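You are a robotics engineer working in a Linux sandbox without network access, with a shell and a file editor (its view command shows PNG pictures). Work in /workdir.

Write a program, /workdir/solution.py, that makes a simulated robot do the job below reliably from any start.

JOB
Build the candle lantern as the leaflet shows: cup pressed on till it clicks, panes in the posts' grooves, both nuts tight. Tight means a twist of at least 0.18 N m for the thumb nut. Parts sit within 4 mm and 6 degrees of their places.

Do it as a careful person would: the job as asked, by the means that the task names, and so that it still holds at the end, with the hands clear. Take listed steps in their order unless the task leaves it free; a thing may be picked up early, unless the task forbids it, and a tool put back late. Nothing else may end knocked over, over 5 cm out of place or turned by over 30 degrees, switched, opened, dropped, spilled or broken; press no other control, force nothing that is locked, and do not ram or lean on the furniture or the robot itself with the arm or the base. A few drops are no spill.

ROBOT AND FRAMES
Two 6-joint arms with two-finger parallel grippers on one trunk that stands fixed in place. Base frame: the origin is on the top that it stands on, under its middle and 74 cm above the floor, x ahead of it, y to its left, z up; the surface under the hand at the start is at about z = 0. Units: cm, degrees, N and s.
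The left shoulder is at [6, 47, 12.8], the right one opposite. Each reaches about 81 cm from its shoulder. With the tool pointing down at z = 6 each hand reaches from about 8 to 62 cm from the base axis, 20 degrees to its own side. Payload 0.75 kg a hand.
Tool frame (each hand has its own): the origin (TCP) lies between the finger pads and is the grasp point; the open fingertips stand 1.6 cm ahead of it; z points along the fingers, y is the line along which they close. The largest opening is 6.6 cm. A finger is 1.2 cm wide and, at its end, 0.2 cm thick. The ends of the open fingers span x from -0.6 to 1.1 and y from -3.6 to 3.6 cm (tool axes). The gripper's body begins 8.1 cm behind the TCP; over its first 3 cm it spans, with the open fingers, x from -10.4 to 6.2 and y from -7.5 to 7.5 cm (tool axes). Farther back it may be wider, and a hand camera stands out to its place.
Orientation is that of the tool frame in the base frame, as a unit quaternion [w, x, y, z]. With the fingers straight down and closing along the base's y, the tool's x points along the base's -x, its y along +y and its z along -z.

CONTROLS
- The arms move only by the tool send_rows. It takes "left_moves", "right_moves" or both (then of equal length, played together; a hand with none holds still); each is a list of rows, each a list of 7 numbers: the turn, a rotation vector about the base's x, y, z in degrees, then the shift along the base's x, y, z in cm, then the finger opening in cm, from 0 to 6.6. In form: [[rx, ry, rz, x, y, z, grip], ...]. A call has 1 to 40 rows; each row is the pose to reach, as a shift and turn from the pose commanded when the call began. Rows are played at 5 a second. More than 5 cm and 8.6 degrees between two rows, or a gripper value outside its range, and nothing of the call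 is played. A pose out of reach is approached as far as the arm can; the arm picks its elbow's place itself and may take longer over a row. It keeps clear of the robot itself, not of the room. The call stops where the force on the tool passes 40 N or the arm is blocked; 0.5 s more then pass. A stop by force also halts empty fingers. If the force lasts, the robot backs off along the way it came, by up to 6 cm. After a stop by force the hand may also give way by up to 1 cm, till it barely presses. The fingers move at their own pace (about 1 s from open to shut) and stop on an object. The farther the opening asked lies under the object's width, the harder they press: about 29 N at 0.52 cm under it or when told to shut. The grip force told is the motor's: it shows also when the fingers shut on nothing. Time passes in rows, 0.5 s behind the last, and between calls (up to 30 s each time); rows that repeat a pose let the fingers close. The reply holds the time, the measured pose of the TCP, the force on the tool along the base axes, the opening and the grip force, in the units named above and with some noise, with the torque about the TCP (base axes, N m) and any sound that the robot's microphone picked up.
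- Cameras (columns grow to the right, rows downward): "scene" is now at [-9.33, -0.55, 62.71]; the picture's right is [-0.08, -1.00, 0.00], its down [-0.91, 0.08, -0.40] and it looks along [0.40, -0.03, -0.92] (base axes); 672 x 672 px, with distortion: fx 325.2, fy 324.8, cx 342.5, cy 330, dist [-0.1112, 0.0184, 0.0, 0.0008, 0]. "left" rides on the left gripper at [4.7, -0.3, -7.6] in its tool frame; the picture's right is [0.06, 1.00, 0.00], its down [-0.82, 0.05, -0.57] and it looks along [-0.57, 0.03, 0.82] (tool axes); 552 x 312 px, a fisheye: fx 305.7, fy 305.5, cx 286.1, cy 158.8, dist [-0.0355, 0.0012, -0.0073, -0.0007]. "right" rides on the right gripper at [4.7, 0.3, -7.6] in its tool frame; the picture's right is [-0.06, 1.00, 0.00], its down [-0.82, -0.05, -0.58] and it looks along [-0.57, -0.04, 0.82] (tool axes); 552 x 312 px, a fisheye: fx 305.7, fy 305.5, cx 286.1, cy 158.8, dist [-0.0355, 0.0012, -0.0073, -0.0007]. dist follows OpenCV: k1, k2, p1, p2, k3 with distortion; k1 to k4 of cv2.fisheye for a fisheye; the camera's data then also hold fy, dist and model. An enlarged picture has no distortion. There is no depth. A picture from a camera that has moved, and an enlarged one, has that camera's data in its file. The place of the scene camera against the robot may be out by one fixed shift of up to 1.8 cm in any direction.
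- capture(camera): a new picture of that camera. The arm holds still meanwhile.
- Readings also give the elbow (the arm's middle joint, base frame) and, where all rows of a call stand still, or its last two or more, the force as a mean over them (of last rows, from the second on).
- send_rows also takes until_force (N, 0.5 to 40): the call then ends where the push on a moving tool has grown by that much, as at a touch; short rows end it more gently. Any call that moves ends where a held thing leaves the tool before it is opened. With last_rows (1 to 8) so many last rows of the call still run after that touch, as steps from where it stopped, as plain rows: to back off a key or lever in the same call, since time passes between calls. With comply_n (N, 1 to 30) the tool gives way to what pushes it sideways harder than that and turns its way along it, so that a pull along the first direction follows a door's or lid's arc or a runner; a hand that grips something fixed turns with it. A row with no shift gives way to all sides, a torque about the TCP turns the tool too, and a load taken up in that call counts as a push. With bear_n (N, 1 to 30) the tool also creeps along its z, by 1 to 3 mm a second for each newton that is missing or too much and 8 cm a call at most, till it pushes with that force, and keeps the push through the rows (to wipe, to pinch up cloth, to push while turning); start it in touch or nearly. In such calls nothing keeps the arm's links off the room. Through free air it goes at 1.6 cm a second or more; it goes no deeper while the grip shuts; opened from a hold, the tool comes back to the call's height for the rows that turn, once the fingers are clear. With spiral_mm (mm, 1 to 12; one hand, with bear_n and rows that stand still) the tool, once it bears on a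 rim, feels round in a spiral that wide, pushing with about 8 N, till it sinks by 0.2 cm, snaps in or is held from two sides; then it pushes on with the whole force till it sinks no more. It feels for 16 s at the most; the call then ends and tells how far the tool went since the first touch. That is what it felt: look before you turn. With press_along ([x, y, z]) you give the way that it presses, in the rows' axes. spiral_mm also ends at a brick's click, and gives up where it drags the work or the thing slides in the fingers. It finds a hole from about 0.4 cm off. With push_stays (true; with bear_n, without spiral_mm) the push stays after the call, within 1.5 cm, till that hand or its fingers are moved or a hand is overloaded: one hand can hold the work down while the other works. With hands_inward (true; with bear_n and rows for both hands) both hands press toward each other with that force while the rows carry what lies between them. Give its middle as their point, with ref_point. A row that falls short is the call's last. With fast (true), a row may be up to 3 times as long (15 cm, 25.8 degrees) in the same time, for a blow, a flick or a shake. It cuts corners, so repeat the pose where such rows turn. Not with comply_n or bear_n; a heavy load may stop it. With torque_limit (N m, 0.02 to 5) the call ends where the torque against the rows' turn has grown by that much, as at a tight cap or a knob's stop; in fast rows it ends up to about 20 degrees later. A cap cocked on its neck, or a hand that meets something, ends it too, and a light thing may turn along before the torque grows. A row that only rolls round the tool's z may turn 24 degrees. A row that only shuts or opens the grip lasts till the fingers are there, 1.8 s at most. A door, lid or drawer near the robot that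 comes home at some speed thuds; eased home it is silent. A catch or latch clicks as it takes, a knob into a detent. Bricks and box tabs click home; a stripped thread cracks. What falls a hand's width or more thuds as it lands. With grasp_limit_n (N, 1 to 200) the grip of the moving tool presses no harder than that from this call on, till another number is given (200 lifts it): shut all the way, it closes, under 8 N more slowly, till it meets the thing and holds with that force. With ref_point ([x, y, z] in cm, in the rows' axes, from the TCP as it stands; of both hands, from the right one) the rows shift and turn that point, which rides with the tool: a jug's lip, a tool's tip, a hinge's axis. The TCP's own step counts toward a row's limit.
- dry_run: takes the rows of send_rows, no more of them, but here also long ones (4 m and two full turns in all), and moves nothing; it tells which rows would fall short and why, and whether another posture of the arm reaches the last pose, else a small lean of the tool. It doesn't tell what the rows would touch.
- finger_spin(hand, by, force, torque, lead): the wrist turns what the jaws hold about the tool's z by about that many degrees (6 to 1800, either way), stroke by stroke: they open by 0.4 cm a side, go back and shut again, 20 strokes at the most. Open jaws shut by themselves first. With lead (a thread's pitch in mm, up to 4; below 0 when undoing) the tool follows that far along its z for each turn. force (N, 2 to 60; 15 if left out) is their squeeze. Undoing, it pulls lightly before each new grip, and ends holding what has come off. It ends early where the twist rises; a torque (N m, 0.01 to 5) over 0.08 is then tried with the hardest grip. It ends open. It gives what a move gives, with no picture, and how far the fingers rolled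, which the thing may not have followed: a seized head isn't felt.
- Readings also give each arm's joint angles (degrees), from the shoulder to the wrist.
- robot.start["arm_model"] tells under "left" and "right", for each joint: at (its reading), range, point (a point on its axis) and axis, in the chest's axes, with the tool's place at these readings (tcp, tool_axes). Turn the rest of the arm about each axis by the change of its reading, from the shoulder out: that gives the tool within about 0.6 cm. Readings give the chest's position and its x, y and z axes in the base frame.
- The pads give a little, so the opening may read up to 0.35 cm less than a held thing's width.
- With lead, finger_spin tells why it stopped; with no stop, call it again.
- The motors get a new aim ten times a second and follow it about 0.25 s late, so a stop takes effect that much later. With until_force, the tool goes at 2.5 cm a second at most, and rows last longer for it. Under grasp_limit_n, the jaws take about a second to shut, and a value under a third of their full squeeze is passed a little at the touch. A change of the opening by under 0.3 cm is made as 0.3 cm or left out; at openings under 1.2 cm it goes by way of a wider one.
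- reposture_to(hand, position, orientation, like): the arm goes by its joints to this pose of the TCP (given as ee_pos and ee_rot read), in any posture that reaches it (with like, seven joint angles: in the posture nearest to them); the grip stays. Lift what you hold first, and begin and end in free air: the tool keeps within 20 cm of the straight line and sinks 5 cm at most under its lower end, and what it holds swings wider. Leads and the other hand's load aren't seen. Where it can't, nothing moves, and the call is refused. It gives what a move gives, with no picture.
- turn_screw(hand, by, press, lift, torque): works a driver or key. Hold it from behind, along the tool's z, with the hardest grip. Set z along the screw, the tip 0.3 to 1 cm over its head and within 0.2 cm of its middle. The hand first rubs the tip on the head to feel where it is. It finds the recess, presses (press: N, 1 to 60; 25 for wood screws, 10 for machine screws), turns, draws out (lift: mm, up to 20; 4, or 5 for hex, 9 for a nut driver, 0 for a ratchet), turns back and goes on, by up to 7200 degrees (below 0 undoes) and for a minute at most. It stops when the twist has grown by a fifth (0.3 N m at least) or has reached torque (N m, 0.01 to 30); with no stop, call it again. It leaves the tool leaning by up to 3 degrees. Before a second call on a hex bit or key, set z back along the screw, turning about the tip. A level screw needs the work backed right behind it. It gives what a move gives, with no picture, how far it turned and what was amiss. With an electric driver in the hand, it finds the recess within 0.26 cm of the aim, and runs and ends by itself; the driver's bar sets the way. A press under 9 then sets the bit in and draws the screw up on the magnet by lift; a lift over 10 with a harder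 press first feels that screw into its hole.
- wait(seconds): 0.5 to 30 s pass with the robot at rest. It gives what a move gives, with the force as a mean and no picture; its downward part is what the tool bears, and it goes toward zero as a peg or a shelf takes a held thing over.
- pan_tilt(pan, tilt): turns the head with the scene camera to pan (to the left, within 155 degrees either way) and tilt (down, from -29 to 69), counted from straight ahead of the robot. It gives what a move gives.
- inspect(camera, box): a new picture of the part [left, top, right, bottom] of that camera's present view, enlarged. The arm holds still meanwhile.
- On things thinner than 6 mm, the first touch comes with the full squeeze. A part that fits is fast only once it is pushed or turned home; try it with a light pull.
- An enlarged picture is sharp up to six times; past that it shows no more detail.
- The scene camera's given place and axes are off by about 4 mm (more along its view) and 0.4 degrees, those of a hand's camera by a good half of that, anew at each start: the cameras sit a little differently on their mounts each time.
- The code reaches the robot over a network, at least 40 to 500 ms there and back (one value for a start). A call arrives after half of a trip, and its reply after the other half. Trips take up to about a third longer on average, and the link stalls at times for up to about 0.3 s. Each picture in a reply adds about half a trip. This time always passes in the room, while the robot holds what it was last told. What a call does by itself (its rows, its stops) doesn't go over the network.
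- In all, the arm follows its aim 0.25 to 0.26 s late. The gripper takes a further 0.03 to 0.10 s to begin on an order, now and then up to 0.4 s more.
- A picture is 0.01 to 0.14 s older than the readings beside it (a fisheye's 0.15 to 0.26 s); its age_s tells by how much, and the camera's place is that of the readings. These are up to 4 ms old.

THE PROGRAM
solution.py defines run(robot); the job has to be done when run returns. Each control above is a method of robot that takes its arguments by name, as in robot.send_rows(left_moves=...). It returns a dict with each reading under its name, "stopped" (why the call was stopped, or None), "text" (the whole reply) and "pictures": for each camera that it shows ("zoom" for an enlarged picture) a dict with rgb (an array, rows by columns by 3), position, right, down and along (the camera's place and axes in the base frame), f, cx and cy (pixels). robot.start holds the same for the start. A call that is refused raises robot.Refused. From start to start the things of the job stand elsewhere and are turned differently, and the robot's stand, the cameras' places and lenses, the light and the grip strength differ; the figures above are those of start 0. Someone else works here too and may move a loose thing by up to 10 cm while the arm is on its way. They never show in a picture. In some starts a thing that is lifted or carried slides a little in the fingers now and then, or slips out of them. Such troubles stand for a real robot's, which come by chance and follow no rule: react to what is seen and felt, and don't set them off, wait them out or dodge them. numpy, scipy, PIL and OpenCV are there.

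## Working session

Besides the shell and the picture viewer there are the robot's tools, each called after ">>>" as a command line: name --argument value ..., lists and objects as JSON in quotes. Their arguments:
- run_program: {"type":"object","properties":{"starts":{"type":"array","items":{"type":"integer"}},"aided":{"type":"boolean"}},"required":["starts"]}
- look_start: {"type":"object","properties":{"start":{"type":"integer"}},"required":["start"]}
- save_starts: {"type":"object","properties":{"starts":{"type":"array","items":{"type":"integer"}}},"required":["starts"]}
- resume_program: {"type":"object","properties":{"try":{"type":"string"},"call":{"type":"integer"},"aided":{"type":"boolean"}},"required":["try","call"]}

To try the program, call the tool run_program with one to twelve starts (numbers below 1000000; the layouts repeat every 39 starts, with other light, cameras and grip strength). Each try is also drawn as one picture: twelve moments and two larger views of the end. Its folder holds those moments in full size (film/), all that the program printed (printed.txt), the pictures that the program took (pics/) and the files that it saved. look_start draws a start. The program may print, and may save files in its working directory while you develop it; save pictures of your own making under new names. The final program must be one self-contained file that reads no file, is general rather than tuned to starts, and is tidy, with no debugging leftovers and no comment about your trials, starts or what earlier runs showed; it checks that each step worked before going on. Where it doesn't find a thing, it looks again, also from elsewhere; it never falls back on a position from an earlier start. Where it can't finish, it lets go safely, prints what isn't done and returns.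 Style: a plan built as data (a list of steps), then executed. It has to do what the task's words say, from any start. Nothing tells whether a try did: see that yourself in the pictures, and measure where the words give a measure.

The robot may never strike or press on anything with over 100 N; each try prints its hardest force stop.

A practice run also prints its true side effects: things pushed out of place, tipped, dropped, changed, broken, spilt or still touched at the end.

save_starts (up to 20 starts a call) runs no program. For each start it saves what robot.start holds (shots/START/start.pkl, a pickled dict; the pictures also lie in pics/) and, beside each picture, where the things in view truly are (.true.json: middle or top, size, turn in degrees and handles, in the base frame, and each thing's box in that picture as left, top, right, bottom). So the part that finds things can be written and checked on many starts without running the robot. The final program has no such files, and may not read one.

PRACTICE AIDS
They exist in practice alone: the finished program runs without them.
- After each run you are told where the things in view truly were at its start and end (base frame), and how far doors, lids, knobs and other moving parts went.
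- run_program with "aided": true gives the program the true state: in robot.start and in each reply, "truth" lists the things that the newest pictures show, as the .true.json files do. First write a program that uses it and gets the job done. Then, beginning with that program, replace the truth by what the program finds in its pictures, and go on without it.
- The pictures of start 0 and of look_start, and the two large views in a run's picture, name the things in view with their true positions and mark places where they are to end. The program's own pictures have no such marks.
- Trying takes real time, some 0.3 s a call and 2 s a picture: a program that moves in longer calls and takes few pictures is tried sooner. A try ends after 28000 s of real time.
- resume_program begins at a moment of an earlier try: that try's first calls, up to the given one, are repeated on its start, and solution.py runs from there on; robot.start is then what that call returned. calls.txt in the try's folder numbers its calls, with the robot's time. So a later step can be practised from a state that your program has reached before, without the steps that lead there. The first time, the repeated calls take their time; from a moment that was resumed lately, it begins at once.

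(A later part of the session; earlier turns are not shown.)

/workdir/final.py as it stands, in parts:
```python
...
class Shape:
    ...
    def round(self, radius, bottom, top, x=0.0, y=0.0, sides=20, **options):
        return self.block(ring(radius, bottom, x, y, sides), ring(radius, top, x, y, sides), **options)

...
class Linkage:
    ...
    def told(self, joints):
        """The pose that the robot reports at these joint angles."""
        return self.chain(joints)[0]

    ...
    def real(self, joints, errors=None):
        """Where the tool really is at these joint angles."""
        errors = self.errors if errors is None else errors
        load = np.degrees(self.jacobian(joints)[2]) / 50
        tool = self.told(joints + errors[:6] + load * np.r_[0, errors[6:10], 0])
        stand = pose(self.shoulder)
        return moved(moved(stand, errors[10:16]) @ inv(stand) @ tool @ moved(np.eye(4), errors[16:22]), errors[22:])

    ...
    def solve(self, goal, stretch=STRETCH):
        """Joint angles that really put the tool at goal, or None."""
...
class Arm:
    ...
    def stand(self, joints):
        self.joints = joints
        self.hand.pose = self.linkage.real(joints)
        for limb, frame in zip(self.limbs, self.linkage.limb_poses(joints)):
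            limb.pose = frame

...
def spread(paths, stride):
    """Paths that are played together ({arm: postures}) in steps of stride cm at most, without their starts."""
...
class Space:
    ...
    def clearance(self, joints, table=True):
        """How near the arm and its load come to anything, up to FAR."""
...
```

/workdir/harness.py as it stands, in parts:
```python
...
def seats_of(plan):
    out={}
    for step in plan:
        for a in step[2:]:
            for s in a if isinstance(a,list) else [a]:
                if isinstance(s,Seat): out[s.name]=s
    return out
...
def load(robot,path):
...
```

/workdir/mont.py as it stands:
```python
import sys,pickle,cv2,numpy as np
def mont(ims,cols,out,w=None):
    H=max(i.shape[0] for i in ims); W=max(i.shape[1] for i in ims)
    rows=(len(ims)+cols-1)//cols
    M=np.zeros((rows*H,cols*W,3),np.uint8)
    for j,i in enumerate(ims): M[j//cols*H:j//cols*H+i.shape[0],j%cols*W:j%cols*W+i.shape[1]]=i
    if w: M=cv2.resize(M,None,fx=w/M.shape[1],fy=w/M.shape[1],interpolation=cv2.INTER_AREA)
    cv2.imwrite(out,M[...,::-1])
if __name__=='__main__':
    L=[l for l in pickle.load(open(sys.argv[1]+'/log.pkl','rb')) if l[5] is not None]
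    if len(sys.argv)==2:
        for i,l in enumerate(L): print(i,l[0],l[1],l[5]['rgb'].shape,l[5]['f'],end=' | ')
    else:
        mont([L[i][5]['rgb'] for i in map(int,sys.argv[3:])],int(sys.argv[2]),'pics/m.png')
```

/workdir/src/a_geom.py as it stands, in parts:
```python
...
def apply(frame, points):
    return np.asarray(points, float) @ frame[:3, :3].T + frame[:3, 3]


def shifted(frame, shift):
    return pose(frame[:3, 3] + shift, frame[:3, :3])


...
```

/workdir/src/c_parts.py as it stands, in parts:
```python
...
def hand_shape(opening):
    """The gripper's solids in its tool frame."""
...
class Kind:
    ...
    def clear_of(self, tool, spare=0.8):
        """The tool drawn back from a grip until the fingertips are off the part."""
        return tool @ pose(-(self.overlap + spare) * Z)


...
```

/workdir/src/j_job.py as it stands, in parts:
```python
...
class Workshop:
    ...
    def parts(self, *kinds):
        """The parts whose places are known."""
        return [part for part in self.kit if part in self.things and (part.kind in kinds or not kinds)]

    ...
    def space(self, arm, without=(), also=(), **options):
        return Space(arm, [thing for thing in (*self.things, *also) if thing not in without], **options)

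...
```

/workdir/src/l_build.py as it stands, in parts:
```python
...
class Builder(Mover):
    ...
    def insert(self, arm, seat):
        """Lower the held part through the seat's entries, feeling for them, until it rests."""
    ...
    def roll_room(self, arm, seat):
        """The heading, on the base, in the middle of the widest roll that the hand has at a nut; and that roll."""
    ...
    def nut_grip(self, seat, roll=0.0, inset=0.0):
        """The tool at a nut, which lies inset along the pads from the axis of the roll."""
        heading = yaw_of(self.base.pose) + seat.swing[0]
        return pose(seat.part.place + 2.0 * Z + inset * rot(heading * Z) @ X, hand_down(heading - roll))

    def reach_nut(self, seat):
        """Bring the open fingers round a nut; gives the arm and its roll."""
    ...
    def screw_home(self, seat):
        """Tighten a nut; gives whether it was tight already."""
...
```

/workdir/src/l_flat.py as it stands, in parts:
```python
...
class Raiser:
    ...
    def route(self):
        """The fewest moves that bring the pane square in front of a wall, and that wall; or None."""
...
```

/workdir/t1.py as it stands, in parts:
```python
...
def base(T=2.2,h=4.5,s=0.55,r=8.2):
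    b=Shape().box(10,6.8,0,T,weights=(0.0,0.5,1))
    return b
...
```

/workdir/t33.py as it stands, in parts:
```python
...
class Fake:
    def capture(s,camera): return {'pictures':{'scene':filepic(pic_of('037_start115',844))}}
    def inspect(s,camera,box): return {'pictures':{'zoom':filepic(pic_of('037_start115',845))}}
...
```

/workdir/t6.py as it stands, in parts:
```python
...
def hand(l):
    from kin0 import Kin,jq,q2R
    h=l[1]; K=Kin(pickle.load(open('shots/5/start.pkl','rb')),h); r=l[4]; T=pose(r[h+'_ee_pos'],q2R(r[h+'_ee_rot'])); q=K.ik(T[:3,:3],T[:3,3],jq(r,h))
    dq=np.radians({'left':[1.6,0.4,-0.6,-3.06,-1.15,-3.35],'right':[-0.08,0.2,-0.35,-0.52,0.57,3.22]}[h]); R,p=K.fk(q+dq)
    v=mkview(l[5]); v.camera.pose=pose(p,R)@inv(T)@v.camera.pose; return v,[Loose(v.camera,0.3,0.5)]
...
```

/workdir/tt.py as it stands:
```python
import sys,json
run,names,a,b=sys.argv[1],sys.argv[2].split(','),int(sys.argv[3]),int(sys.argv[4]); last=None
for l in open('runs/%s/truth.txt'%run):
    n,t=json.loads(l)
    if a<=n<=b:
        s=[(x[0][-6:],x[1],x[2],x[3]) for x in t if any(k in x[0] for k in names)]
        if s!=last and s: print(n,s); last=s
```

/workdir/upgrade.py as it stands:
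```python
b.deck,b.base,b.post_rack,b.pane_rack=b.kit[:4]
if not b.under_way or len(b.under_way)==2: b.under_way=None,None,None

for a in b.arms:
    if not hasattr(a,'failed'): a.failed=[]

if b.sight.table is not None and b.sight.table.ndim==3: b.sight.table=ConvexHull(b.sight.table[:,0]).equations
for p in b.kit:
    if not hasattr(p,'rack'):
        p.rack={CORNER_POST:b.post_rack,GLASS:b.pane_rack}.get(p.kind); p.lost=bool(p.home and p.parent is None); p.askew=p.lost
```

```bash
cd /workdir && cat > t44.py <<'EOF'
import harness as H
from dev import *
b,plan,k=H.load(None,'063_start142/state_810.pkl')
S=H.seats_of(plan); arm=b.right
n1,n2=S['nut 1'],S['nut 2']
for s in (n1,n2): s.swing=b.roll_room(arm,s); print(s.swing)
tool=b.nut_grip(n2,-40,PAD)
arm.stand(arm.linkage.solve(shifted(tool,6*Z))); arm.hand.shape=hand_shape(4.3)
print(arm.linkage.told(arm.joints)[:3,3],arm.joints)
sp=b.space(arm); print('clear',sp.clearance(arm.joints))
goal=arm.linkage.solve(NUT.clear_of(b.nut_grip(n1),1.5),59.4)
r=sp.route(goal)
for j in r: print(j,arm.linkage.told(j)[:3,3])
d=spread({arm:[arm.joints,*r]},3.5)[arm]; print(len(d))
fine=spread({arm:[arm.joints,*r]},1.0)[arm]
for j in fine:
    T=arm.linkage.real(j); print(apply(inv(b.base.pose),T[:3,3]).round(1),round(j[5]),round(sp.clearance(j),2),[round(gap(sp.hand,T,p.shape,p.pose),2) for p in b.parts(HOOD,STRAP)])
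EOF
python3 t44.py
```

```text
[0 0s] PRINT (np.float64(1.5277923075851305), 70)
(np.float64(1.5277923075851305), 70)
[0 0s] PRINT (np.float64(-0.9662563296954687), 80)
(np.float64(-0.9662563296954687), 80)
[0 0s] PRINT [  9.47 -11.93  25.17] [82.67 -1.41 87.26  3.   93.89  0.08]
[  9.47 -11.93  25.17] [82.67 -1.41 87.26  3.   93.89  0.08]
[0 0s] PRINT clear 1.7306027333376672
clear 1.7306027333376672
[0 0s] PRINT [82.68 -1.12 84.04  3.   96.82  0.08] [  9.47 -11.93  26.67]
[82.68 -1.12 84.04  3.   96.82  0.08] [  9.47 -11.93  26.67]
[0 0s] PRINT [ 82.73   3.96  60.79   2.98 114.99   0.07] [  9.53 -11.94  35.17]
[ 82.73   3.96  60.79   2.98 114.99   0.07] [  9.53 -11.94  35.17]
[0 0s] PRINT [ 61.01  23.47  42.05   3.02 112.7   21.92] [27.13 -6.89 30.44]
[ 61.01  23.47  42.05   3.02 112.7   21.92] [27.13 -6.89 30.44]
[0 0s] PRINT [ 70.22  32.05  38.97   3.02 108.67  25.1 ] [21.8  -0.14 24.88]
[ 70.22  32.05  38.97   3.02 108.67  25.1 ] [21.8  -0.14 24.88]
[0 0s] PRINT [ 70.22  30.44  44.74   3.03 104.52  25.11] [21.78 -0.14 23.39]
[ 70.22  30.44  44.74   3.03 104.52  25.11] [21.78 -0.14 23.39]
[0 0s] PRINT [ 70.21  29.36  49.5    3.03 100.83  25.12] [21.77 -0.13 21.89]
[ 70.21  29.36  49.5    3.03 100.83  25.12] [21.77 -0.13 21.89]
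[0 0s] PRINT 17
17
[0 0s] PRINT [-8.3 -0.  25.9] 0 1.87 [3.0, np.float64(1.87)]
[-8.3 -0.  25.9] 0 1.87 [3.0, np.float64(1.87)]
[0 0s] PRINT [-8.3 -0.  26.6] 0 2.36 [3.0, np.float64(2.36)]
[-8.3 -0.  26.6] 0 2.36 [3.0, np.float64(2.36)]
[0 0s] PRINT [-8.2  0.1 27.5] 0 2.5 [3.0, np.float64(2.57)]
[-8.2  0.1 27.5] 0 2.5 [3.0, np.float64(2.57)]
[0 0s] PRINT [-8.1  0.1 28.4] 0 2.5 [3.0, 3.0]
[-8.1  0.1 28.4] 0 2.5 [3.0, 3.0]
[0 0s] PRINT [-8.   0.2 29.3] 0 2.5 [3.0, 3.0]
[-8.   0.2 29.3] 0 2.5 [3.0, 3.0]
[0 0s] PRINT [-8.   0.2 30.2] 0 2.5 [3.0, 3.0]
[-8.   0.2 30.2] 0 2.5 [3.0, 3.0]
[0 0s] PRINT [-8.   0.2 31. ] 0 2.5 [3.0, 3.0]
[-8.   0.2 31. ] 0 2.5 [3.0, 3.0]
[0 0s] PRINT [-8.   0.2 31.9] 0 2.5 [3.0, 3.0]
[-8.   0.2 31.9] 0 2.5 [3.0, 3.0]
[0 0s] PRINT [-8.   0.2 32.7] 0 2.5 [3.0, 3.0]
[-8.   0.2 32.7] 0 2.5 [3.0, 3.0]
[0 0s] PRINT [-8.1  0.1 33.5] 0 2.5 [3.0, 3.0]
[-8.1  0.1 33.5] 0 2.5 [3.0, 3.0]
[0 0s] PRINT [-8.2  0.1 34.3] 0 2.5 [3.0, 3.0]
[-8.2  0.1 34.3] 0 2.5 [3.0, 3.0]
[0 0s] PRINT [-8.3 -0.  35.1] 0 2.5 [3.0, 3.0]
[-8.3 -0.  35.1] 0 2.5 [3.0, 3.0]
[0 0s] PRINT [-7.5 -0.2 35. ] 1 2.5 [3.0, 3.0]
[-7.5 -0.2 35. ] 1 2.5 [3.0, 3.0]
[0 0s] PRINT [-6.7 -0.4 34.8] 2 2.5 [3.0, 3.0]
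[-6.7 -0.4 34.8] 2 2.5 [3.0, 3.0]
[0 0s] PRINT [-6.  -0.6 34.7] 3 2.5 [3.0, 3.0]
[-6.  -0.6 34.7] 3 2.5 [3.0, 3.0]
[0 0s] PRINT [-5.2 -0.8 34.5] 4 2.5 [3.0, 3.0]
[-5.2 -0.8 34.5] 4 2.5 [3.0, 3.0]
[0 0s] PRINT [-4.5 -1.1 34.3] 5 2.5 [3.0, 3.0]
[-4.5 -1.1 34.3] 5 2.5 [3.0, 3.0]
[0 0s] PRINT [-3.7 -1.4 34.2] 6 2.5 [3.0, 3.0]
[-3.7 -1.4 34.2] 6 2.5 [3.0, 3.0]
[0 0s] PRINT [-3.  -1.7 34. ] 7 2.5 [3.0, 3.0]
[-3.  -1.7 34. ] 7 2.5 [3.0, 3.0]
[0 0s] PRINT [-2.2 -2.  33.8] 8 2.5 [3.0, 3.0]
[-2.2 -2.  33.8] 8 2.5 [3.0, 3.0]
[0 0s] PRINT [-1.5 -2.3 33.6] 9 2.5 [3.0, 3.0]
[-1.5 -2.3 33.6] 9 2.5 [3.0, 3.0]
[0 0s] PRINT [-0.7 -2.7 33.4] 10 2.5 [3.0, 3.0]
[-0.7 -2.7 33.4] 10 2.5 [3.0, 3.0]
[0 0s] PRINT [ 0.  -3.1 33.2] 11 2.5 [3.0, 3.0]
[ 0.  -3.1 33.2] 11 2.5 [3.0, 3.0]
[0 0s] PRINT [ 0.7 -3.5 32.9] 12 2.5 [3.0, 3.0]
[ 0.7 -3.5 32.9] 12 2.5 [3.0, 3.0]
[0 0s] PRINT [ 1.5 -3.9 32.7] 13 2.5 [3.0, 3.0]
[ 1.5 -3.9 32.7] 13 2.5 [3.0, 3.0]
[0 0s] PRINT [ 2.2 -4.3 32.5] 14 2.5 [3.0, 3.0]
[ 2.2 -4.3 32.5] 14 2.5 [3.0, 3.0]
[0 0s] PRINT [ 2.9 -4.8 32.2] 15 2.5 [3.0, 3.0]
[ 2.9 -4.8 32.2] 15 2.5 [3.0, 3.0]
[0 0s] PRINT [ 3.6 -5.3 32. ] 16 2.5 [3.0, 3.0]
[ 3.6 -5.3 32. ] 16 2.5 [3.0, 3.0]
[0 0s] PRINT [ 4.3 -5.8 31.7] 17 2.5 [3.0, 3.0]
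[ 4.3 -5.8 31.7] 17 2.5 [3.0, 3.0]
[0 0s] PRINT [ 5.  -6.3 31.5] 18 2.5 [3.0, 3.0]
[ 5.  -6.3 31.5] 18 2.5 [3.0, 3.0]
[0 0s] PRINT [ 5.6 -6.9 31.2] 19 2.5 [3.0, 3.0]
[ 5.6 -6.9 31.2] 19 2.5 [3.0, 3.0]
[0 0s] PRINT [ 6.3 -7.4 30.9] 20 2.5 [3.0, 3.0]
[ 6.3 -7.4 30.9] 20 2.5 [3.0, 3.0]
[0 0s] PRINT [ 7.  -8.  30.6] 21 2.5 [3.0, 3.0]
[ 7.  -8.  30.6] 21 2.5 [3.0, 3.0]
[0 0s] PRINT [ 7.6 -8.6 30.4] 22 2.5 [3.0, 3.0]
[ 7.6 -8.6 30.4] 22 2.5 [3.0, 3.0]
[0 0s] PRINT [ 7.8 -7.9 29.9] 22 2.5 [3.0, 3.0]
[ 7.8 -7.9 29.9] 22 2.5 [3.0, 3.0]
[0 0s] PRINT [ 7.9 -7.1 29.4] 22 2.5 [3.0, 3.0]
[ 7.9 -7.1 29.4] 22 2.5 [3.0, 3.0]
[0 0s] PRINT [ 8.1 -6.3 28.9] 23 2.5 [3.0, 3.0]
[ 8.1 -6.3 28.9] 23 2.5 [3.0, 3.0]
[0 0s] PRINT [ 8.2 -5.6 28.4] 23 2.5 [3.0, 3.0]
[ 8.2 -5.6 28.4] 23 2.5 [3.0, 3.0]
[0 0s] PRINT [ 8.3 -4.8 27.9] 23 2.5 [3.0, 3.0]
[ 8.3 -4.8 27.9] 23 2.5 [3.0, 3.0]
[0 0s] PRINT [ 8.4 -4.  27.4] 24 2.5 [3.0, 3.0]
[ 8.4 -4.  27.4] 24 2.5 [3.0, 3.0]
[0 0s] PRINT [ 8.5 -3.2 26.9] 24 2.5 [3.0, 3.0]
[ 8.5 -3.2 26.9] 24 2.5 [3.0, 3.0]
[0 0s] PRINT [ 8.5 -2.4 26.4] 24 2.5 [3.0, np.float64(2.81)]
[ 8.5 -2.4 26.4] 24 2.5 [3.0, np.float64(2.81)]
[0 0s] PRINT [ 8.5 -1.6 25.9] 25 2.5 [3.0, np.float64(2.86)]
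[ 8.5 -1.6 25.9] 25 2.5 [3.0, np.float64(2.86)]
[0 0s] PRINT [ 8.6 -0.8 25.3] 25 2.5 [3.0, np.float64(2.58)]
[ 8.6 -0.8 25.3] 25 2.5 [3.0, np.float64(2.58)]
[0 0s] PRINT [ 8.5 -0.  24.8] 25 2.5 [3.0, np.float64(2.53)]
[ 8.5 -0.  24.8] 25 2.5 [3.0, np.float64(2.53)]
[0 0s] PRINT [ 8.6 -0.  24.1] 25 2.36 [3.0, np.float64(2.36)]
[ 8.6 -0.  24.1] 25 2.36 [3.0, np.float64(2.36)]
[0 0s] PRINT [ 8.5 -0.  23.3] 25 2.15 [3.0, np.float64(2.15)]
[ 8.5 -0.  23.3] 25 2.15 [3.0, np.float64(2.15)]
[0 0s] PRINT [ 8.6 -0.  22.6] 25 1.95 [3.0, np.float64(1.95)]
[ 8.6 -0.  22.6] 25 1.95 [3.0, np.float64(1.95)]
[0 0s] PRINT [ 8.5 -0.  21.8] 25 1.43 [3.0, np.float64(1.78)]
[ 8.5 -0.  21.8] 25 1.43 [3.0, np.float64(1.78)]
```

```bash
cd /workdir && cat > solution.py <<'EOF'
import sys; sys.path.insert(0,'/workdir')
def run(robot):
    import harness as H
    H.cv2.setNumThreads(1)
    b,plan,k=H.load(robot,'063_start142/state_810.pkl')
    send=H.Rig.send
    def spy(self,*a,**kw):
        r=send(self,*a,**kw)
        t=robot.capture(camera='scene')['truth']
        H.log('   T',self.right.moment,self.right.width,[(x['name'][-6:],x['centre'],x['yaw'],x['tilt']) for x in t if any(n in x['name'] for n in('hood','base','frame'))])
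        return r
    H.Rig.send=spy
    seats=plan[k][2]
    b.screw_home(seats[0]); b.reach_nut(seats[1])
EOF
```

```text
(no output)
```

>>> resume_program --try "063_start142" --call 810 --aided true

```text
start 142: the program ran to its end; ended at 1648 s after 90 calls; force stops 0; side effects: none; picture: runs/064_start142/film.png
truly, at the start (base frame, cm): lantern base middle [34.0, 2.0, 9.5], turned -179.0 degrees; beeswax candle middle [15.5, -30.6, 3.5], turned -93.0 degrees; corner post middle [37.5, 35.4, 8.5], turned -90.0 degrees; glass pane middle [35.5, -19.4, 7.0], turned 0.0 degrees; corner post middle [37.5, 29.8, 8.5], turned 0.0 degrees; glass pane middle [35.5, -24.4, 7.0], turned 0.0 degrees; corner post middle [37.5, 24.2, 8.5], turned -90.0 degrees; glass pane middle [35.5, -29.6, 7.0], turned 0.0 degrees; corner post middle [37.5, 18.6, 8.5], turned 180.0 degrees; glass pane middle [35.5, -34.4, 7.0], turned 0.0 degrees; top frame middle [6.8, 21.0, 0.8], turned 137.0 degrees; copper hood middle [2.6, -29.9, 2.8], turned -44.0 degrees; strap handle middle [27.4, -45.4, 3.8], turned 127.0 degrees; candle cup middle [10.9, 1.9, 1.7], turned 97.0 degrees; thumb nut middle [42.7, -8.2, 0.8], turned -166.0 degrees; thumb nut middle [20.8, -22.4, 0.8], turned 127.0 degrees
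truly, at the end (base frame, cm): lantern base middle [15.9, -5.9, 9.5], turned -136.0 degrees; corner post middle [22.8, -6.0, 8.7], turned 134.0 degrees; corner post middle [15.9, -12.7, 8.7], turned 44.0 degrees; corner post middle [9.2, -5.8, 8.7], turned -46.0 degrees; glass pane middle [12.6, -2.4, 8.7], turned 44.0 degrees; corner post middle [16.1, 0.9, 8.7], turned -136.0 degrees; top frame middle [15.9, -6.0, 16.0], turned 44.0 degrees; copper hood middle [15.9, -5.9, 18.8], turned -136.0 degrees; strap handle middle [15.9, -6.0, 20.6], turned -135.0 degrees; thumb nut middle [22.0, 0.0, 18.0], turned -113.0 degrees; thumb nut middle [9.8, -11.8, 17.8], turned 4.0 degrees; leaflet middle [59.1, 7.3, 13.3], turned -91.0 degrees
```

```bash
cd /workdir && cut -c1-260 runs/064_start142/log.txt | head -70
```

```text
[811 1548s]    T [ 0.28 -0.03 -0.02] 3.43 [('n base', [16.0, -5.9, 9.5], -135.0, 0), (' frame', [16.0, -6.0, 16.0], 44.0, 0), ('r hood', [16.0, -5.9, 18.8], -136.0, 0)]
[812 1550s]    T [ 0.08 -0.06 -0.02] 3.43 [('n base', [16.0, -5.9, 9.5], -135.0, 0), (' frame', [16.0, -6.0, 16.0], 44.0, 0), ('r hood', [16.0, -5.9, 18.8], -136.0, 0)]
[813 1552s]    T [-0.23  0.14  0.01] 3.43 [('n base', [16.0, -5.9, 9.5], -135.0, 0), (' frame', [16.0, -6.0, 16.0], 44.0, 0), ('r hood', [16.0, -5.9, 18.8], -136.0, 0)]
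[814 1554s]    T [0.1  0.07 0.08] 2.42 [('n base', [16.0, -5.9, 9.5], -135.0, 0), (' frame', [16.0, -6.0, 16.0], 44.0, 0), ('r hood', [16.0, -5.9, 18.8], -136.0, 0)]
[815 1556s]    T [0.15 0.3  0.01] 2.42 [('n base', [16.0, -5.9, 9.5], -135.0, 0), (' frame', [16.0, -6.0, 16.0], 44.0, 0), ('r hood', [16.0, -5.9, 18.8], -136.0, 0)]
[816 1558s]    T [-0.08  0.3   0.06] 2.42 [('n base', [16.0, -5.9, 9.5], -136.0, 0), (' frame', [16.0, -6.0, 16.0], 44.0, 0), ('r hood', [15.9, -5.9, 18.8], -136.0, 0)]
[817 1560s]    T [0.28 0.19 0.03] 2.42 [('n base', [16.0, -5.9, 9.5], -136.0, 0), (' frame', [16.0, -6.0, 16.0], 44.0, 0), ('r hood', [15.9, -5.9, 18.8], -136.0, 0)]
[817 1560s]    twist 0.23 80 [0.08 0.01 0.06 0.03] w 2.42
[818 1563s]    T [ 0.24 -0.11  0.01] 3.41 [('n base', [16.0, -5.9, 9.5], -136.0, 0), (' frame', [16.0, -6.0, 16.0], 44.0, 0), ('r hood', [15.9, -5.9, 18.8], -136.0, 0)]
[819 1565s]    T [-0.22  0.1   0.04] 3.41 [('n base', [16.0, -5.9, 9.5], -136.0, 0), (' frame', [16.0, -6.0, 16.0], 44.0, 0), ('r hood', [15.9, -5.9, 18.8], -136.0, 0)]
[820 1567s]    T [-0.17 -0.07  0.01] 3.41 [('n base', [16.0, -5.9, 9.5], -136.0, 0), (' frame', [16.0, -6.0, 16.0], 44.0, 0), ('r hood', [15.9, -5.9, 18.8], -136.0, 0)]
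[821 1569s]    T [-0.25  0.22  0.05] 2.37 [('n base', [16.0, -5.9, 9.5], -136.0, 0), (' frame', [16.0, -6.0, 16.0], 44.0, 0), ('r hood', [15.9, -5.9, 18.8], -136.0, 0)]
[822 1571s]    T [0.03 0.26 0.06] 2.37 [('n base', [16.0, -5.9, 9.5], -136.0, 0), (' frame', [16.0, -6.0, 16.0], 44.0, 0), ('r hood', [15.9, -5.9, 18.8], -136.0, 0)]
[823 1573s]    T [-0.07  0.26  0.04] 2.37 [('n base', [16.0, -5.9, 9.5], -136.0, 0), (' frame', [16.0, -6.0, 16.0], 44.0, 0), ('r hood', [15.9, -6.0, 18.8], -136.0, 0)]
[824 1575s]    T [0.24 0.15 0.06] 2.37 [('n base', [16.0, -5.9, 9.5], -136.0, 0), (' frame', [16.0, -6.0, 16.0], 44.0, 0), ('r hood', [15.9, -6.0, 18.8], -136.0, 0)]
[824 1575s]    twist 0.28 80 [0.05 0.06 0.04 0.06] w 2.37
[825 1578s]    T [-0.18  0.07 -0.02] 3.35 [('n base', [16.0, -5.9, 9.5], -136.0, 0), (' frame', [16.0, -6.0, 16.0], 44.0, 0), ('r hood', [15.9, -6.0, 18.8], -136.0, 0)]
[826 1580s]    T [-0.22 -0.08 -0.01] 3.35 [('n base', [16.0, -5.9, 9.5], -136.0, 0), (' frame', [16.0, -6.0, 16.0], 44.0, 0), ('r hood', [15.9, -6.0, 18.8], -136.0, 0)]
[827 1582s]    T [ 0.28  0.04 -0.06] 3.35 [('n base', [16.0, -5.9, 9.5], -136.0, 0), (' frame', [16.0, -6.0, 16.0], 44.0, 0), ('r hood', [15.9, -6.0, 18.8], -136.0, 0)]
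[828 1584s]    T [-0.27 -0.07  0.04] 3.35 [('n base', [16.0, -5.9, 9.5], -136.0, 0), (' frame', [16.0, -6.0, 16.0], 44.0, 0), ('r hood', [15.9, -6.0, 18.8], -136.0, 0)]
[829 1586s]    T [0.05 0.3  0.03] 2.39 [('n base', [16.0, -5.9, 9.5], -135.0, 0), (' frame', [16.0, -6.0, 16.0], 44.0, 0), ('r hood', [15.9, -6.0, 18.8], -136.0, 0)]
[830 1588s]    T [0.17 0.27 0.09] 2.39 [('n base', [16.0, -5.9, 9.5], -136.0, 0), (' frame', [16.0, -6.0, 16.0], 44.0, 0), ('r hood', [15.9, -6.0, 18.8], -136.0, 0)]
[831 1590s]    T [-0.16  0.23  0.15] 2.39 [('n base', [16.0, -5.9, 9.5], -136.0, 0), (' frame', [16.0, -6.0, 16.0], 44.0, 0), ('r hood', [15.9, -6.0, 18.8], -136.0, 0)]
[832 1592s]    T [0.25 0.12 0.1 ] 2.39 [('n base', [16.0, -5.9, 9.5], -136.0, 0), (' frame', [15.9, -6.0, 16.0], 44.0, 0), ('r hood', [15.9, -5.9, 18.8], -136.0, 0)]
[832 1592s]    twist 0.28 80 [0.03 0.09 0.15 0.1 ] w 2.39
[833 1595s]    T [ 0.1  -0.09 -0.04] 3.38 [('n base', [16.0, -5.9, 9.5], -136.0, 0), (' frame', [15.9, -6.0, 16.0], 44.0, 0), ('r hood', [15.9, -5.9, 18.8], -136.0, 0)]
[834 1597s]    T [ 0.03 -0.02 -0.03] 3.38 [('n base', [16.0, -5.9, 9.5], -136.0, 0), (' frame', [15.9, -6.0, 16.0], 44.0, 0), ('r hood', [15.9, -5.9, 18.8], -136.0, 0)]
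[835 1600s]    T [ 0.24 -0.07 -0.05] 3.38 [('n base', [16.0, -5.9, 9.5], -136.0, 0), (' frame', [15.9, -6.0, 16.0], 44.0, 0), ('r hood', [15.9, -5.9, 18.8], -136.0, 0)]
[836 1602s]    T [-0.15  0.09  0.14] 2.34 [('n base', [16.0, -5.9, 9.5], -136.0, 0), (' frame', [16.0, -6.0, 16.0], 44.0, 0), ('r hood', [15.9, -6.0, 18.8], -136.0, 0)]
[837 1604s]    T [-0.03  0.13  0.16] 2.34 [('n base', [16.0, -5.9, 9.5], -136.0, 0), (' frame', [16.0, -6.0, 16.0], 44.0, 0), ('r hood', [15.9, -6.0, 18.8], -136.0, 0)]
[838 1606s]    T [-0.15  0.11  0.22] 2.37 [('n base', [16.0, -5.9, 9.5], -136.0, 0), (' frame', [16.0, -6.0, 16.0], 44.0, 0), ('r hood', [15.9, -6.0, 18.8], -136.0, 0)]
[839 1608s]    T [0.06 0.11 0.24] 2.37 [('n base', [16.0, -5.9, 9.5], -136.0, 0), (' frame', [15.9, -6.0, 16.0], 44.0, 1), ('r hood', [15.9, -5.9, 18.8], -136.0, 1)]
[839 1608s]    twist 0.28 80 [0.14 0.16 0.22 0.24] w 2.37
[840 1611s]    T [ 0.22 -0.11 -0.03] 3.35 [('n base', [16.0, -5.9, 9.5], -136.0, 0), (' frame', [15.9, -6.0, 16.0], 44.0, 1), ('r hood', [15.9, -5.9, 18.8], -136.0, 1)]
[842 1611s] look r OK nut 0.63/92 base 0.76/164 frame 0.84/295 hood 0.83/141 | hand [ 0.01 -0.02 -0.   -0.04  0.01 -0.05] | nut [-0.    0.02  0.   -0.07  0.17  0.04] | base [-0.02  0.03  0.    0.   -0.   -0.27] 1.3s
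[843 1616s]    T [ 0.12 -0.03  0.  ] 3.35 [('n base', [16.0, -5.9, 9.5], -136.0, 0), (' frame', [15.9, -6.0, 16.0], 44.0, 1), ('r hood', [15.9, -5.9, 18.8], -136.0, 1)]
[844 1618s]    T [-0.25 -0.06  0.01] 3.35 [('n base', [16.0, -5.9, 9.5], -136.0, 0), (' frame', [15.9, -6.0, 16.0], 44.0, 1), ('r hood', [15.9, -5.9, 18.8], -136.0, 1)]
[845 1620s]    T [-0.08  0.09  0.2 ] 2.34 [('n base', [16.0, -5.9, 9.5], -136.0, 0), (' frame', [15.9, -6.0, 16.0], 44.0, 1), ('r hood', [15.9, -6.0, 18.8], -136.0, 1)]
[846 1622s]    T [0.19 0.13 0.26] 2.39 [('n base', [16.0, -5.9, 9.5], -136.0, 0), (' frame', [15.9, -6.0, 16.0], 44.0, 1), ('r hood', [15.9, -6.0, 18.8], -136.0, 1)]
[847 1624s]    T [-0.29  0.04  0.19] 2.39 [('n base', [16.0, -5.9, 9.5], -136.0, 0), (' frame', [15.9, -6.0, 16.0], 44.0, 1), ('r hood', [15.9, -6.0, 18.8], -136.0, 1)]
[848 1626s]    T [0.37 0.05 0.33] 2.37 [('n base', [15.9, -5.9, 9.5], -136.0, 0), (' frame', [15.9, -6.0, 16.0], 44.0, 1), ('r hood', [15.9, -5.9, 18.8], -136.0, 1)]
[848 1626s]    twist 0.28 70 [0.2  0.26 0.19 0.33] w 2.37
[849 1629s]    T [-0.23  0.08 -0.05] 3.38 [('n base', [15.9, -5.9, 9.5], -136.0, 0), (' frame', [15.9, -6.0, 16.0], 44.0, 1), ('r hood', [15.9, -5.9, 18.8], -136.0, 1)]
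[850 1631s]    T [-0.25 -0.05  0.03] 4.37 [('n base', [15.9, -5.9, 9.5], -136.0, 0), (' frame', [15.9, -6.0, 16.0], 44.0, 1), ('r hood', [15.9, -5.9, 18.8], -136.0, 1)]
[851 1633s]    T [0.25 0.08 0.02] 4.37 [('n base', [15.9, -5.9, 9.5], -136.0, 0), (' frame', [15.9, -6.0, 16.0], 44.0, 1), ('r hood', [15.9, -5.9, 18.8], -136.0, 1)]
[852 1636s]    T [ 0.21 -0.14  0.02] 4.37 [('n base', [15.9, -5.9, 9.5], -136.0, 0), (' frame', [15.9, -6.0, 16.0], 44.0, 1), ('r hood', [15.9, -5.9, 18.8], -136.0, 1)]
[853 1639s]    T [ 0.23 -0.06 -0.01] 4.37 [('n base', [15.9, -5.9, 9.5], -136.0, 0), (' frame', [15.9, -6.0, 16.0], 44.0, 1), ('r hood', [15.9, -5.9, 18.8], -136.0, 1)]
[854 1644s]    T [-0.18  0.15 -0.01] 3.38 [('n base', [15.9, -5.9, 9.5], -136.0, 0), (' frame', [15.9, -6.0, 16.0], 44.0, 1), ('r hood', [15.9, -5.9, 18.8], -136.0, 1)]
[856 1644s] look r OK nut 0.78/125 base 0.78/146 frame 0.87/339 hood 0.80/245 | hand [ 0.02  0.01 -0.02  0.03  0.    0.  ] | nut [-0.02 -0.02  0.01 -0.41  0.12 -0.  ] | base [-0.01  0.    0.    0.   -0.   -0.08] 1.2s
[857 1648s]    T [-0.24  0.07  0.01] 3.38 [('n base', [15.9, -5.9, 9.5], -136.0, 0), (' frame', [15.9, -6.0, 16.0], 44.0, 1), ('r hood', [15.9, -5.9, 18.8], -136.0, 1)]
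```

```bash
cd /workdir && cat > solution.py <<'EOF'
import sys; sys.path.insert(0,'/workdir')
def run(robot):
    import harness as H
    r=robot.capture(camera='scene')
    print([(x['name'][-6:],x['centre'],x['yaw'],x['tilt']) for x in r['truth'] if any(n in x['name'] for n in('hood','base','frame','nut','handle'))])
    robot.inspect(camera='scene',box=[280,330,500,550]); robot.capture(camera='right')
EOF
```

```text
(no output)
```

>>> resume_program --try "063_start142" --call 824 --aided true

```text
start 142: the program ran to its end; ended at 1572 s after 3 calls; force stops 0; side effects: lantern nut is still touched; picture: runs/065_start142/film.png
truly, at the start (base frame, cm): lantern base middle [34.0, 2.0, 9.5], turned -179.0 degrees; beeswax candle middle [15.5, -30.6, 3.5], turned -93.0 degrees; corner post middle [37.5, 35.4, 8.5], turned -90.0 degrees; glass pane middle [35.5, -19.4, 7.0], turned 0.0 degrees; corner post middle [37.5, 29.8, 8.5], turned 0.0 degrees; glass pane middle [35.5, -24.4, 7.0], turned 0.0 degrees; corner post middle [37.5, 24.2, 8.5], turned -90.0 degrees; glass pane middle [35.5, -29.6, 7.0], turned 0.0 degrees; corner post middle [37.5, 18.6, 8.5], turned 180.0 degrees; glass pane middle [35.5, -34.4, 7.0], turned 0.0 degrees; top frame middle [6.8, 21.0, 0.8], turned 137.0 degrees; copper hood middle [2.6, -29.9, 2.8], turned -44.0 degrees; strap handle middle [27.4, -45.4, 3.8], turned 127.0 degrees; candle cup middle [10.9, 1.9, 1.7], turned 97.0 degrees; thumb nut middle [42.7, -8.2, 0.8], turned -166.0 degrees; thumb nut middle [20.8, -22.4, 0.8], turned 127.0 degrees
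truly, at the end (base frame, cm): lantern base middle [16.2, -5.7, 9.5], turned -135.0 degrees; beeswax candle middle [16.1, -5.7, 7.1], turned -93.0 degrees; corner post middle [23.0, -5.6, 8.7], turned 135.0 degrees; glass pane middle [12.8, -9.1, 8.7], turned 135.0 degrees; glass pane middle [19.7, -9.0, 8.7], turned 45.0 degrees; corner post middle [9.4, -5.7, 8.7], turned -45.0 degrees; glass pane middle [12.8, -2.2, 8.7], turned 45.0 degrees; corner post middle [16.2, 1.1, 8.7], turned -135.0 degrees; glass pane middle [19.6, -2.3, 8.7], turned 136.0 degrees; top frame middle [16.1, -5.7, 16.0], turned 45.0 degrees; copper hood middle [15.9, -4.2, 19.6], turned -157.0 degrees; strap handle middle [16.2, -5.7, 20.6], turned -135.0 degrees; candle cup middle [16.2, -5.7, 3.9], turned 133.0 degrees; thumb nut middle [22.2, 0.3, 18.0], turned -111.0 degrees; thumb nut middle [10.2, -11.7, 17.9], turned -158.0 degrees
[('n base', [16.2, -5.7, 9.5], -135.0, 0), (' frame', [16.1, -5.7, 16.0], 45.0, 0), ('r hood', [15.9, -4.2, 19.6], -157.0, 0), ('handle', [16.2, -5.7, 20.6], -135.0, 0), ('mb nut', [22.2, 0.3, 18.0], -111.0, 0), ('mb nut', [10.2, -11.7, 17.9], -158.0, 0)]
```

```bash
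cd /workdir; cat runs/065_start142/printed.txt; ls runs/065_start142/pics | tail -8
```

```text
[('n base', [16.2, -5.7, 9.5], -135.0, 0), (' frame', [16.1, -5.7, 16.0], 45.0, 0), ('r hood', [15.9, -4.2, 19.6], -157.0, 0), ('handle', [16.2, -5.7, 20.6], -135.0, 0), ('mb nut', [22.2, 0.3, 18.0], -111.0, 0), ('mb nut', [10.2, -11.7, 17.9], -158.0, 0)]
888_scene.json
888_scene.png
889_zoom.json
889_zoom.png
890_right.json
890_right.png
```

```bash
cd /workdir && python3 tt.py 063_start142 nut 795 835 | cut -c1-250; cat > solution.py <<'EOF'
import sys; sys.path.insert(0,'/workdir')
def run(robot):
    import numpy as np
    from scipy.spatial.transform import Rotation as R
    def T():
        r=robot.capture(camera='scene')
        print([(x['name'][-6:],x['centre'],x['yaw'],x['tilt']) for x in r['truth'] if any(n in x['name'] for n in('hood','base','frame','nut','handle'))])
    T(); robot.capture(camera='right')
    r=robot.start
    for k in range(6):
        q=r['right_ee_rot']; z=R.from_quat([*q[1:],q[0]]).as_matrix()[:,2]
        row=[*(z*10).tolist(),0,0,0,0.0]
        r=robot.send_rows(right_moves=[row]*3); print(r['right_moment'],r['right_grip_width'],r['right_ee_pos'],r['right_ft_force']); T()
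    robot.capture(camera='right')
EOF
```

```text
797 [('mb nut', [22.1, 0.0, 18.0], -113.0, 0), ('mb nut', [9.9, -11.8, 18.1], -135.0, 0)]
803 [('mb nut', [22.0, 0.0, 18.0], -113.0, 0), ('mb nut', [9.9, -11.9, 18.0], 122.0, 0)]
809 [('mb nut', [22.0, 0.0, 18.0], -113.0, 0), ('mb nut', [9.9, -11.9, 17.9], -35.0, 0)]
831 [('mb nut', [22.2, 0.3, 18.0], -111.0, 0), ('mb nut', [10.2, -11.7, 17.9], -158.0, 0)]
```

>>> resume_program --try "063_start142" --call 823 --aided true

```text
start 142: the program ran to its end; ended at 1582 s after 15 calls; force stops 0; side effects: lantern nut is still touched; picture: runs/066_start142/film.png
truly, at the start (base frame, cm): lantern base middle [34.0, 2.0, 9.5], turned -179.0 degrees; beeswax candle middle [15.5, -30.6, 3.5], turned -93.0 degrees; corner post middle [37.5, 35.4, 8.5], turned -90.0 degrees; glass pane middle [35.5, -19.4, 7.0], turned 0.0 degrees; corner post middle [37.5, 29.8, 8.5], turned 0.0 degrees; glass pane middle [35.5, -24.4, 7.0], turned 0.0 degrees; corner post middle [37.5, 24.2, 8.5], turned -90.0 degrees; glass pane middle [35.5, -29.6, 7.0], turned 0.0 degrees; corner post middle [37.5, 18.6, 8.5], turned 180.0 degrees; glass pane middle [35.5, -34.4, 7.0], turned 0.0 degrees; top frame middle [6.8, 21.0, 0.8], turned 137.0 degrees; copper hood middle [2.6, -29.9, 2.8], turned -44.0 degrees; strap handle middle [27.4, -45.4, 3.8], turned 127.0 degrees; candle cup middle [10.9, 1.9, 1.7], turned 97.0 degrees; thumb nut middle [42.7, -8.2, 0.8], turned -166.0 degrees; thumb nut middle [20.8, -22.4, 0.8], turned 127.0 degrees
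truly, at the end (base frame, cm): lantern base middle [16.3, -5.8, 9.5], turned -134.0 degrees; corner post middle [23.1, -5.7, 8.7], turned 136.0 degrees; glass pane middle [12.9, -9.4, 8.7], turned 137.0 degrees; corner post middle [16.4, -12.6, 8.7], turned 46.0 degrees; glass pane middle [19.9, -9.1, 8.7], turned 46.0 degrees; corner post middle [9.5, -6.0, 8.7], turned -44.0 degrees; glass pane middle [12.9, -2.5, 8.7], turned 47.0 degrees; corner post middle [16.1, 0.9, 8.7], turned -134.0 degrees; glass pane middle [19.6, -2.4, 8.7], turned 137.0 degrees; top frame middle [16.2, -5.9, 16.0], turned 46.0 degrees; copper hood middle [16.0, -4.4, 19.6], turned -156.0 degrees; strap handle middle [16.3, -5.9, 20.6], turned -134.0 degrees; candle cup middle [16.3, -5.8, 3.9], turned 134.0 degrees; thumb nut middle [22.2, 0.3, 18.0], turned -110.0 degrees; thumb nut middle [10.4, -12.0, 17.9], turned -157.0 degrees
[('n base', [16.2, -5.7, 9.5], -135.0, 0), (' frame', [16.1, -5.7, 16.0], 45.0, 0), ('r hood', [15.9, -4.2, 19.6], -157.0, 0), ('handle', [16.2, -5.7, 20.6], -135.0, 0), ('mb nut', [22.2, 0.4, 18.0], -111.0, 0), ('mb nut', [10.2, -11.7, 17.9], -151.0, 0)]
[0.12, 0.2, 0.16] 2.34 [9.46, -11.91, 19.21] [1.1, 1.8, -0.4]
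[('n base', [16.2, -5.7, 9.5], -135.0, 0), (' frame', [16.1, -5.7, 16.0], 45.0, 0), ('r hood', [15.9, -4.2, 19.6], -157.0, 0), ('handle', [16.2, -5.7, 20.6], -135.0, 0), ('mb nut', [22.2, 0.4, 18.0], -111.0, 0), ('mb nut', [10.2, -11.7, 17.9], -158.0, 0)]
[0.19, 0.13, 0.32] 2.34 [9.43, -11.92, 19.2] [0.9, 0.8, 0.8]
[('n base', [16.2, -5.7, 9.5], -135.0, 0), (' frame', [16.1, -5.7, 16.0], 45.0, 0), ('r hood', [15.9, -4.2, 19.6], -157.0, 0), ('handle', [16.2, -5.7, 20.6], -135.0, 0), ('mb nut', [22.2, 0.4, 18.0], -111.0, 0), ('mb nut', [10.2, -11.7, 17.9], -158.0, 0)]
[-0.18, -0.06, 0.17] 2.34 [9.18, -11.94, 19.19] [-1.6, 2.7, -0.5]
[('n base', [16.2, -5.6, 9.5], -135.0, 0), (' frame', [16.1, -5.6, 16.0], 45.0, 0), ('r hood', [15.9, -4.2, 19.6], -157.0, 0), ('handle', [16.2, -5.7, 20.6], -135.0, 0), ('mb nut', [22.2, 0.4, 18.0], -111.0, 0), ('mb nut', [10.2, -11.6, 17.9], -159.0, 0)]
[-0.35, 0.13, 0.27] 2.29 [8.97, -11.94, 19.2] [-1.3, 3.6, -0.2]
[('n base', [16.2, -5.6, 9.5], -135.0, 0), (' frame', [16.1, -5.6, 16.0], 45.0, 0), ('r hood', [15.9, -4.2, 19.6], -157.0, 0), ('handle', [16.2, -5.7, 20.6], -135.0, 0), ('mb nut', [22.2, 0.4, 18.0], -111.0, 0), ('mb nut', [10.2, -11.6, 17.9], -159.0, 0)]
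[0.24, 0.11, -0.04] 2.08 [8.77, -11.94, 19.2] [-2.3, 0.6, -0.4]
[('n base', [16.2, -5.7, 9.5], -135.0, 0), (' frame', [16.2, -5.7, 16.0], 45.0, 0), ('r hood', [15.9, -4.2, 19.6], -157.0, 0), ('handle', [16.3, -5.7, 20.6], -135.0, 0), ('mb nut', [22.2, 0.3, 18.0], -110.0, 0), ('mb nut', [10.3, -11.8, 17.9], -155.0, 0)]
[-0.05, 0.17, 0.03] 1.98 [8.75, -11.98, 19.2] [-2.4, 0.8, 0.5]
[('n base', [16.3, -5.8, 9.5], -134.0, 0), (' frame', [16.2, -5.9, 16.0], 46.0, 0), ('r hood', [16.0, -4.4, 19.6], -156.0, 0), ('handle', [16.3, -5.9, 20.6], -134.0, 0), ('mb nut', [22.2, 0.3, 18.0], -110.0, 0), ('mb nut', [10.4, -12.0, 17.9], -157.0, 0)]
```

```bash
cd /workdir && cat > solution.py <<'EOF'
def run(robot):
    r=robot.capture(camera='scene')
    print([(x['name'][-6:],x['centre'],x['yaw'],x['tilt']) for x in r['truth'] if any(n in x['name'] for n in('hood','base','frame','nut','handle'))])
EOF
```

```text
(no output)
```

>>> resume_program --try "063_start142" --call 818 --aided true

```text
start 142: the program ran to its end; ended at 1561 s after 1 calls; force stops 0; side effects: lantern nut is still touched; picture: runs/067_start142/film.png
truly, at the start (base frame, cm): lantern base middle [34.0, 2.0, 9.5], turned -179.0 degrees; beeswax candle middle [15.5, -30.6, 3.5], turned -93.0 degrees; corner post middle [37.5, 35.4, 8.5], turned -90.0 degrees; glass pane middle [35.5, -19.4, 7.0], turned 0.0 degrees; corner post middle [37.5, 29.8, 8.5], turned 0.0 degrees; glass pane middle [35.5, -24.4, 7.0], turned 0.0 degrees; corner post middle [37.5, 24.2, 8.5], turned -90.0 degrees; glass pane middle [35.5, -29.6, 7.0], turned 0.0 degrees; corner post middle [37.5, 18.6, 8.5], turned 180.0 degrees; glass pane middle [35.5, -34.4, 7.0], turned 0.0 degrees;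 top frame middle [6.8, 21.0, 0.8], turned 137.0 degrees; copper hood middle [2.6, -29.9, 2.8], turned -44.0 degrees; strap handle middle [27.4, -45.4, 3.8], turned 127.0 degrees; candle cup middle [10.9, 1.9, 1.7], turned 97.0 degrees; thumb nut middle [42.7, -8.2, 0.8], turned -166.0 degrees; thumb nut middle [20.8, -22.4, 0.8], turned 127.0 degrees
truly, at the end (base frame, cm): lantern base middle [16.2, -5.7, 9.5], turned -135.0 degrees; corner post middle [23.0, -5.6, 8.7], turned 135.0 degrees; glass pane middle [12.8, -9.1, 8.7], turned 135.0 degrees; corner post middle [16.2, -12.5, 8.7], turned 45.0 degrees; glass pane middle [19.7, -9.0, 8.7], turned 45.0 degrees; corner post middle [9.4, -5.7, 8.7], turned -45.0 degrees; glass pane middle [12.8, -2.2, 8.7], turned 45.0 degrees; corner post middle [16.2, 1.1, 8.7], turned -135.0 degrees; glass pane middle [19.6, -2.3, 8.7], turned 136.0 degrees; top frame middle [16.1, -5.6, 16.0], turned 45.0 degrees; copper hood middle [15.9, -4.1, 19.6], turned -157.0 degrees; strap handle middle [16.2, -5.6, 20.6], turned -135.0 degrees; candle cup middle [16.2, -5.7, 3.9], turned 133.0 degrees; thumb nut middle [22.2, 0.4, 18.0], turned -111.0 degrees; thumb nut middle [10.2, -11.7, 17.9], turned -112.0 degrees
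[('n base', [16.2, -5.7, 9.5], -135.0, 0), (' frame', [16.1, -5.6, 16.0], 45.0, 0), ('r hood', [15.9, -4.1, 19.6], -157.0, 0), ('handle', [16.2, -5.6, 20.6], -135.0, 0), ('mb nut', [22.2, 0.4, 18.0], -111.0, 0), ('mb nut', [10.2, -11.7, 17.9], -112.0, 0)]
```

```bash
cd /workdir && head -8 runs/064_start142/raw.txt
```

```text
811 1547.9 send_rows 4 r [9.54, -12.04, 19.1] 3.43 0.1 [-2.0, -7.5, -3.3] [0.28, -0.03, -0.02] 3.4 1798841423
812 1549.9 send_rows 4 r [9.54, -11.98, 19.17] 3.43 0.0 [0.1, -7.4, -2.6] [0.08, -0.06, -0.02] 3.4 1798841425
813 1551.9 send_rows 4 r [9.56, -11.96, 19.18] 3.43 0.1 [0.2, 2.8, 1.3] [-0.23, 0.14, 0.01] 3.4 1798841427
814 1554.1 send_rows 4 r [9.39, -11.98, 19.2] 2.42 33.3 [-0.9, 0.8, 0.4] [0.1, 0.07, 0.08] 0.0 1798841434
815 1556.1 send_rows 4 r [9.41, -12.0, 19.19] 2.42 33.2 [0.7, 1.1, -0.1] [0.15, 0.3, 0.01] 0.0 1798841443
816 1558.1 send_rows 4 r [9.42, -12.02, 19.18] 2.42 33.2 [0.2, 4.1, 1.9] [-0.08, 0.3, 0.06] 0.0 1798841454
817 1560.1 send_rows 4 r [9.43, -12.05, 19.16] 2.42 33.2 [-0.2, -1.7, -0.8] [0.28, 0.19, 0.03] 0.0 1798841463
818 1563.0 send_rows 7 r [9.45, -11.97, 19.19] 3.41 0.0 [-0.2, -2.4, -2.0] [0.24, -0.11, 0.01] 3.4 1798841470
```

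>>> resume_program --try "063_start142" --call 814 --aided true

```text
start 142: the program ran to its end; ended at 1554 s after 1 calls; force stops 0; side effects: none; picture: runs/068_start142/film.png
truly, at the start (base frame, cm): lantern base middle [34.0, 2.0, 9.5], turned -179.0 degrees; beeswax candle middle [15.5, -30.6, 3.5], turned -93.0 degrees; corner post middle [37.5, 35.4, 8.5], turned -90.0 degrees; glass pane middle [35.5, -19.4, 7.0], turned 0.0 degrees; corner post middle [37.5, 29.8, 8.5], turned 0.0 degrees; glass pane middle [35.5, -24.4, 7.0], turned 0.0 degrees; corner post middle [37.5, 24.2, 8.5], turned -90.0 degrees; glass pane middle [35.5, -29.6, 7.0], turned 0.0 degrees; corner post middle [37.5, 18.6, 8.5], turned 180.0 degrees; glass pane middle [35.5, -34.4, 7.0], turned 0.0 degrees; top frame middle [6.8, 21.0, 0.8], turned 137.0 degrees; copper hood middle [2.6, -29.9, 2.8], turned -44.0 degrees; strap handle middle [27.4, -45.4, 3.8], turned 127.0 degrees; candle cup middle [10.9, 1.9, 1.7], turned 97.0 degrees; thumb nut middle [42.7, -8.2, 0.8], turned -166.0 degrees; thumb nut middle [20.8, -22.4, 0.8], turned 127.0 degrees
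truly, at the end (base frame, cm): lantern base middle [16.2, -5.6, 9.5], turned -135.0 degrees; corner post middle [23.0, -5.6, 8.7], turned 135.0 degrees; glass pane middle [12.8, -9.1, 8.7], turned 135.0 degrees; corner post middle [16.2, -12.5, 8.7], turned 45.0 degrees; glass pane middle [19.7, -9.0, 8.7], turned 45.0 degrees; corner post middle [9.4, -5.7, 8.7], turned -45.0 degrees; glass pane middle [12.8, -2.2, 8.7], turned 45.0 degrees; corner post middle [16.2, 1.1, 8.7], turned -135.0 degrees; glass pane middle [19.6, -2.3, 8.7], turned 136.0 degrees; top frame middle [16.1, -5.6, 16.0], turned 45.0 degrees; copper hood middle [15.9, -4.1, 19.6], turned -157.0 degrees; strap handle middle [16.2, -5.6, 20.6], turned -135.0 degrees; candle cup middle [16.2, -5.6, 3.9], turned 133.0 degrees; thumb nut middle [22.2, 0.4, 18.0], turned -111.0 degrees; thumb nut middle [10.2, -11.7, 17.9], turned -32.0 degrees
[('n base', [16.2, -5.6, 9.5], -135.0, 0), (' frame', [16.1, -5.6, 16.0], 45.0, 0), ('r hood', [15.9, -4.1, 19.6], -157.0, 0), ('handle', [16.2, -5.6, 20.6], -135.0, 0), ('mb nut', [22.2, 0.4, 18.0], -111.0, 0), ('mb nut', [10.2, -11.7, 17.9], -32.0, 0)]
```

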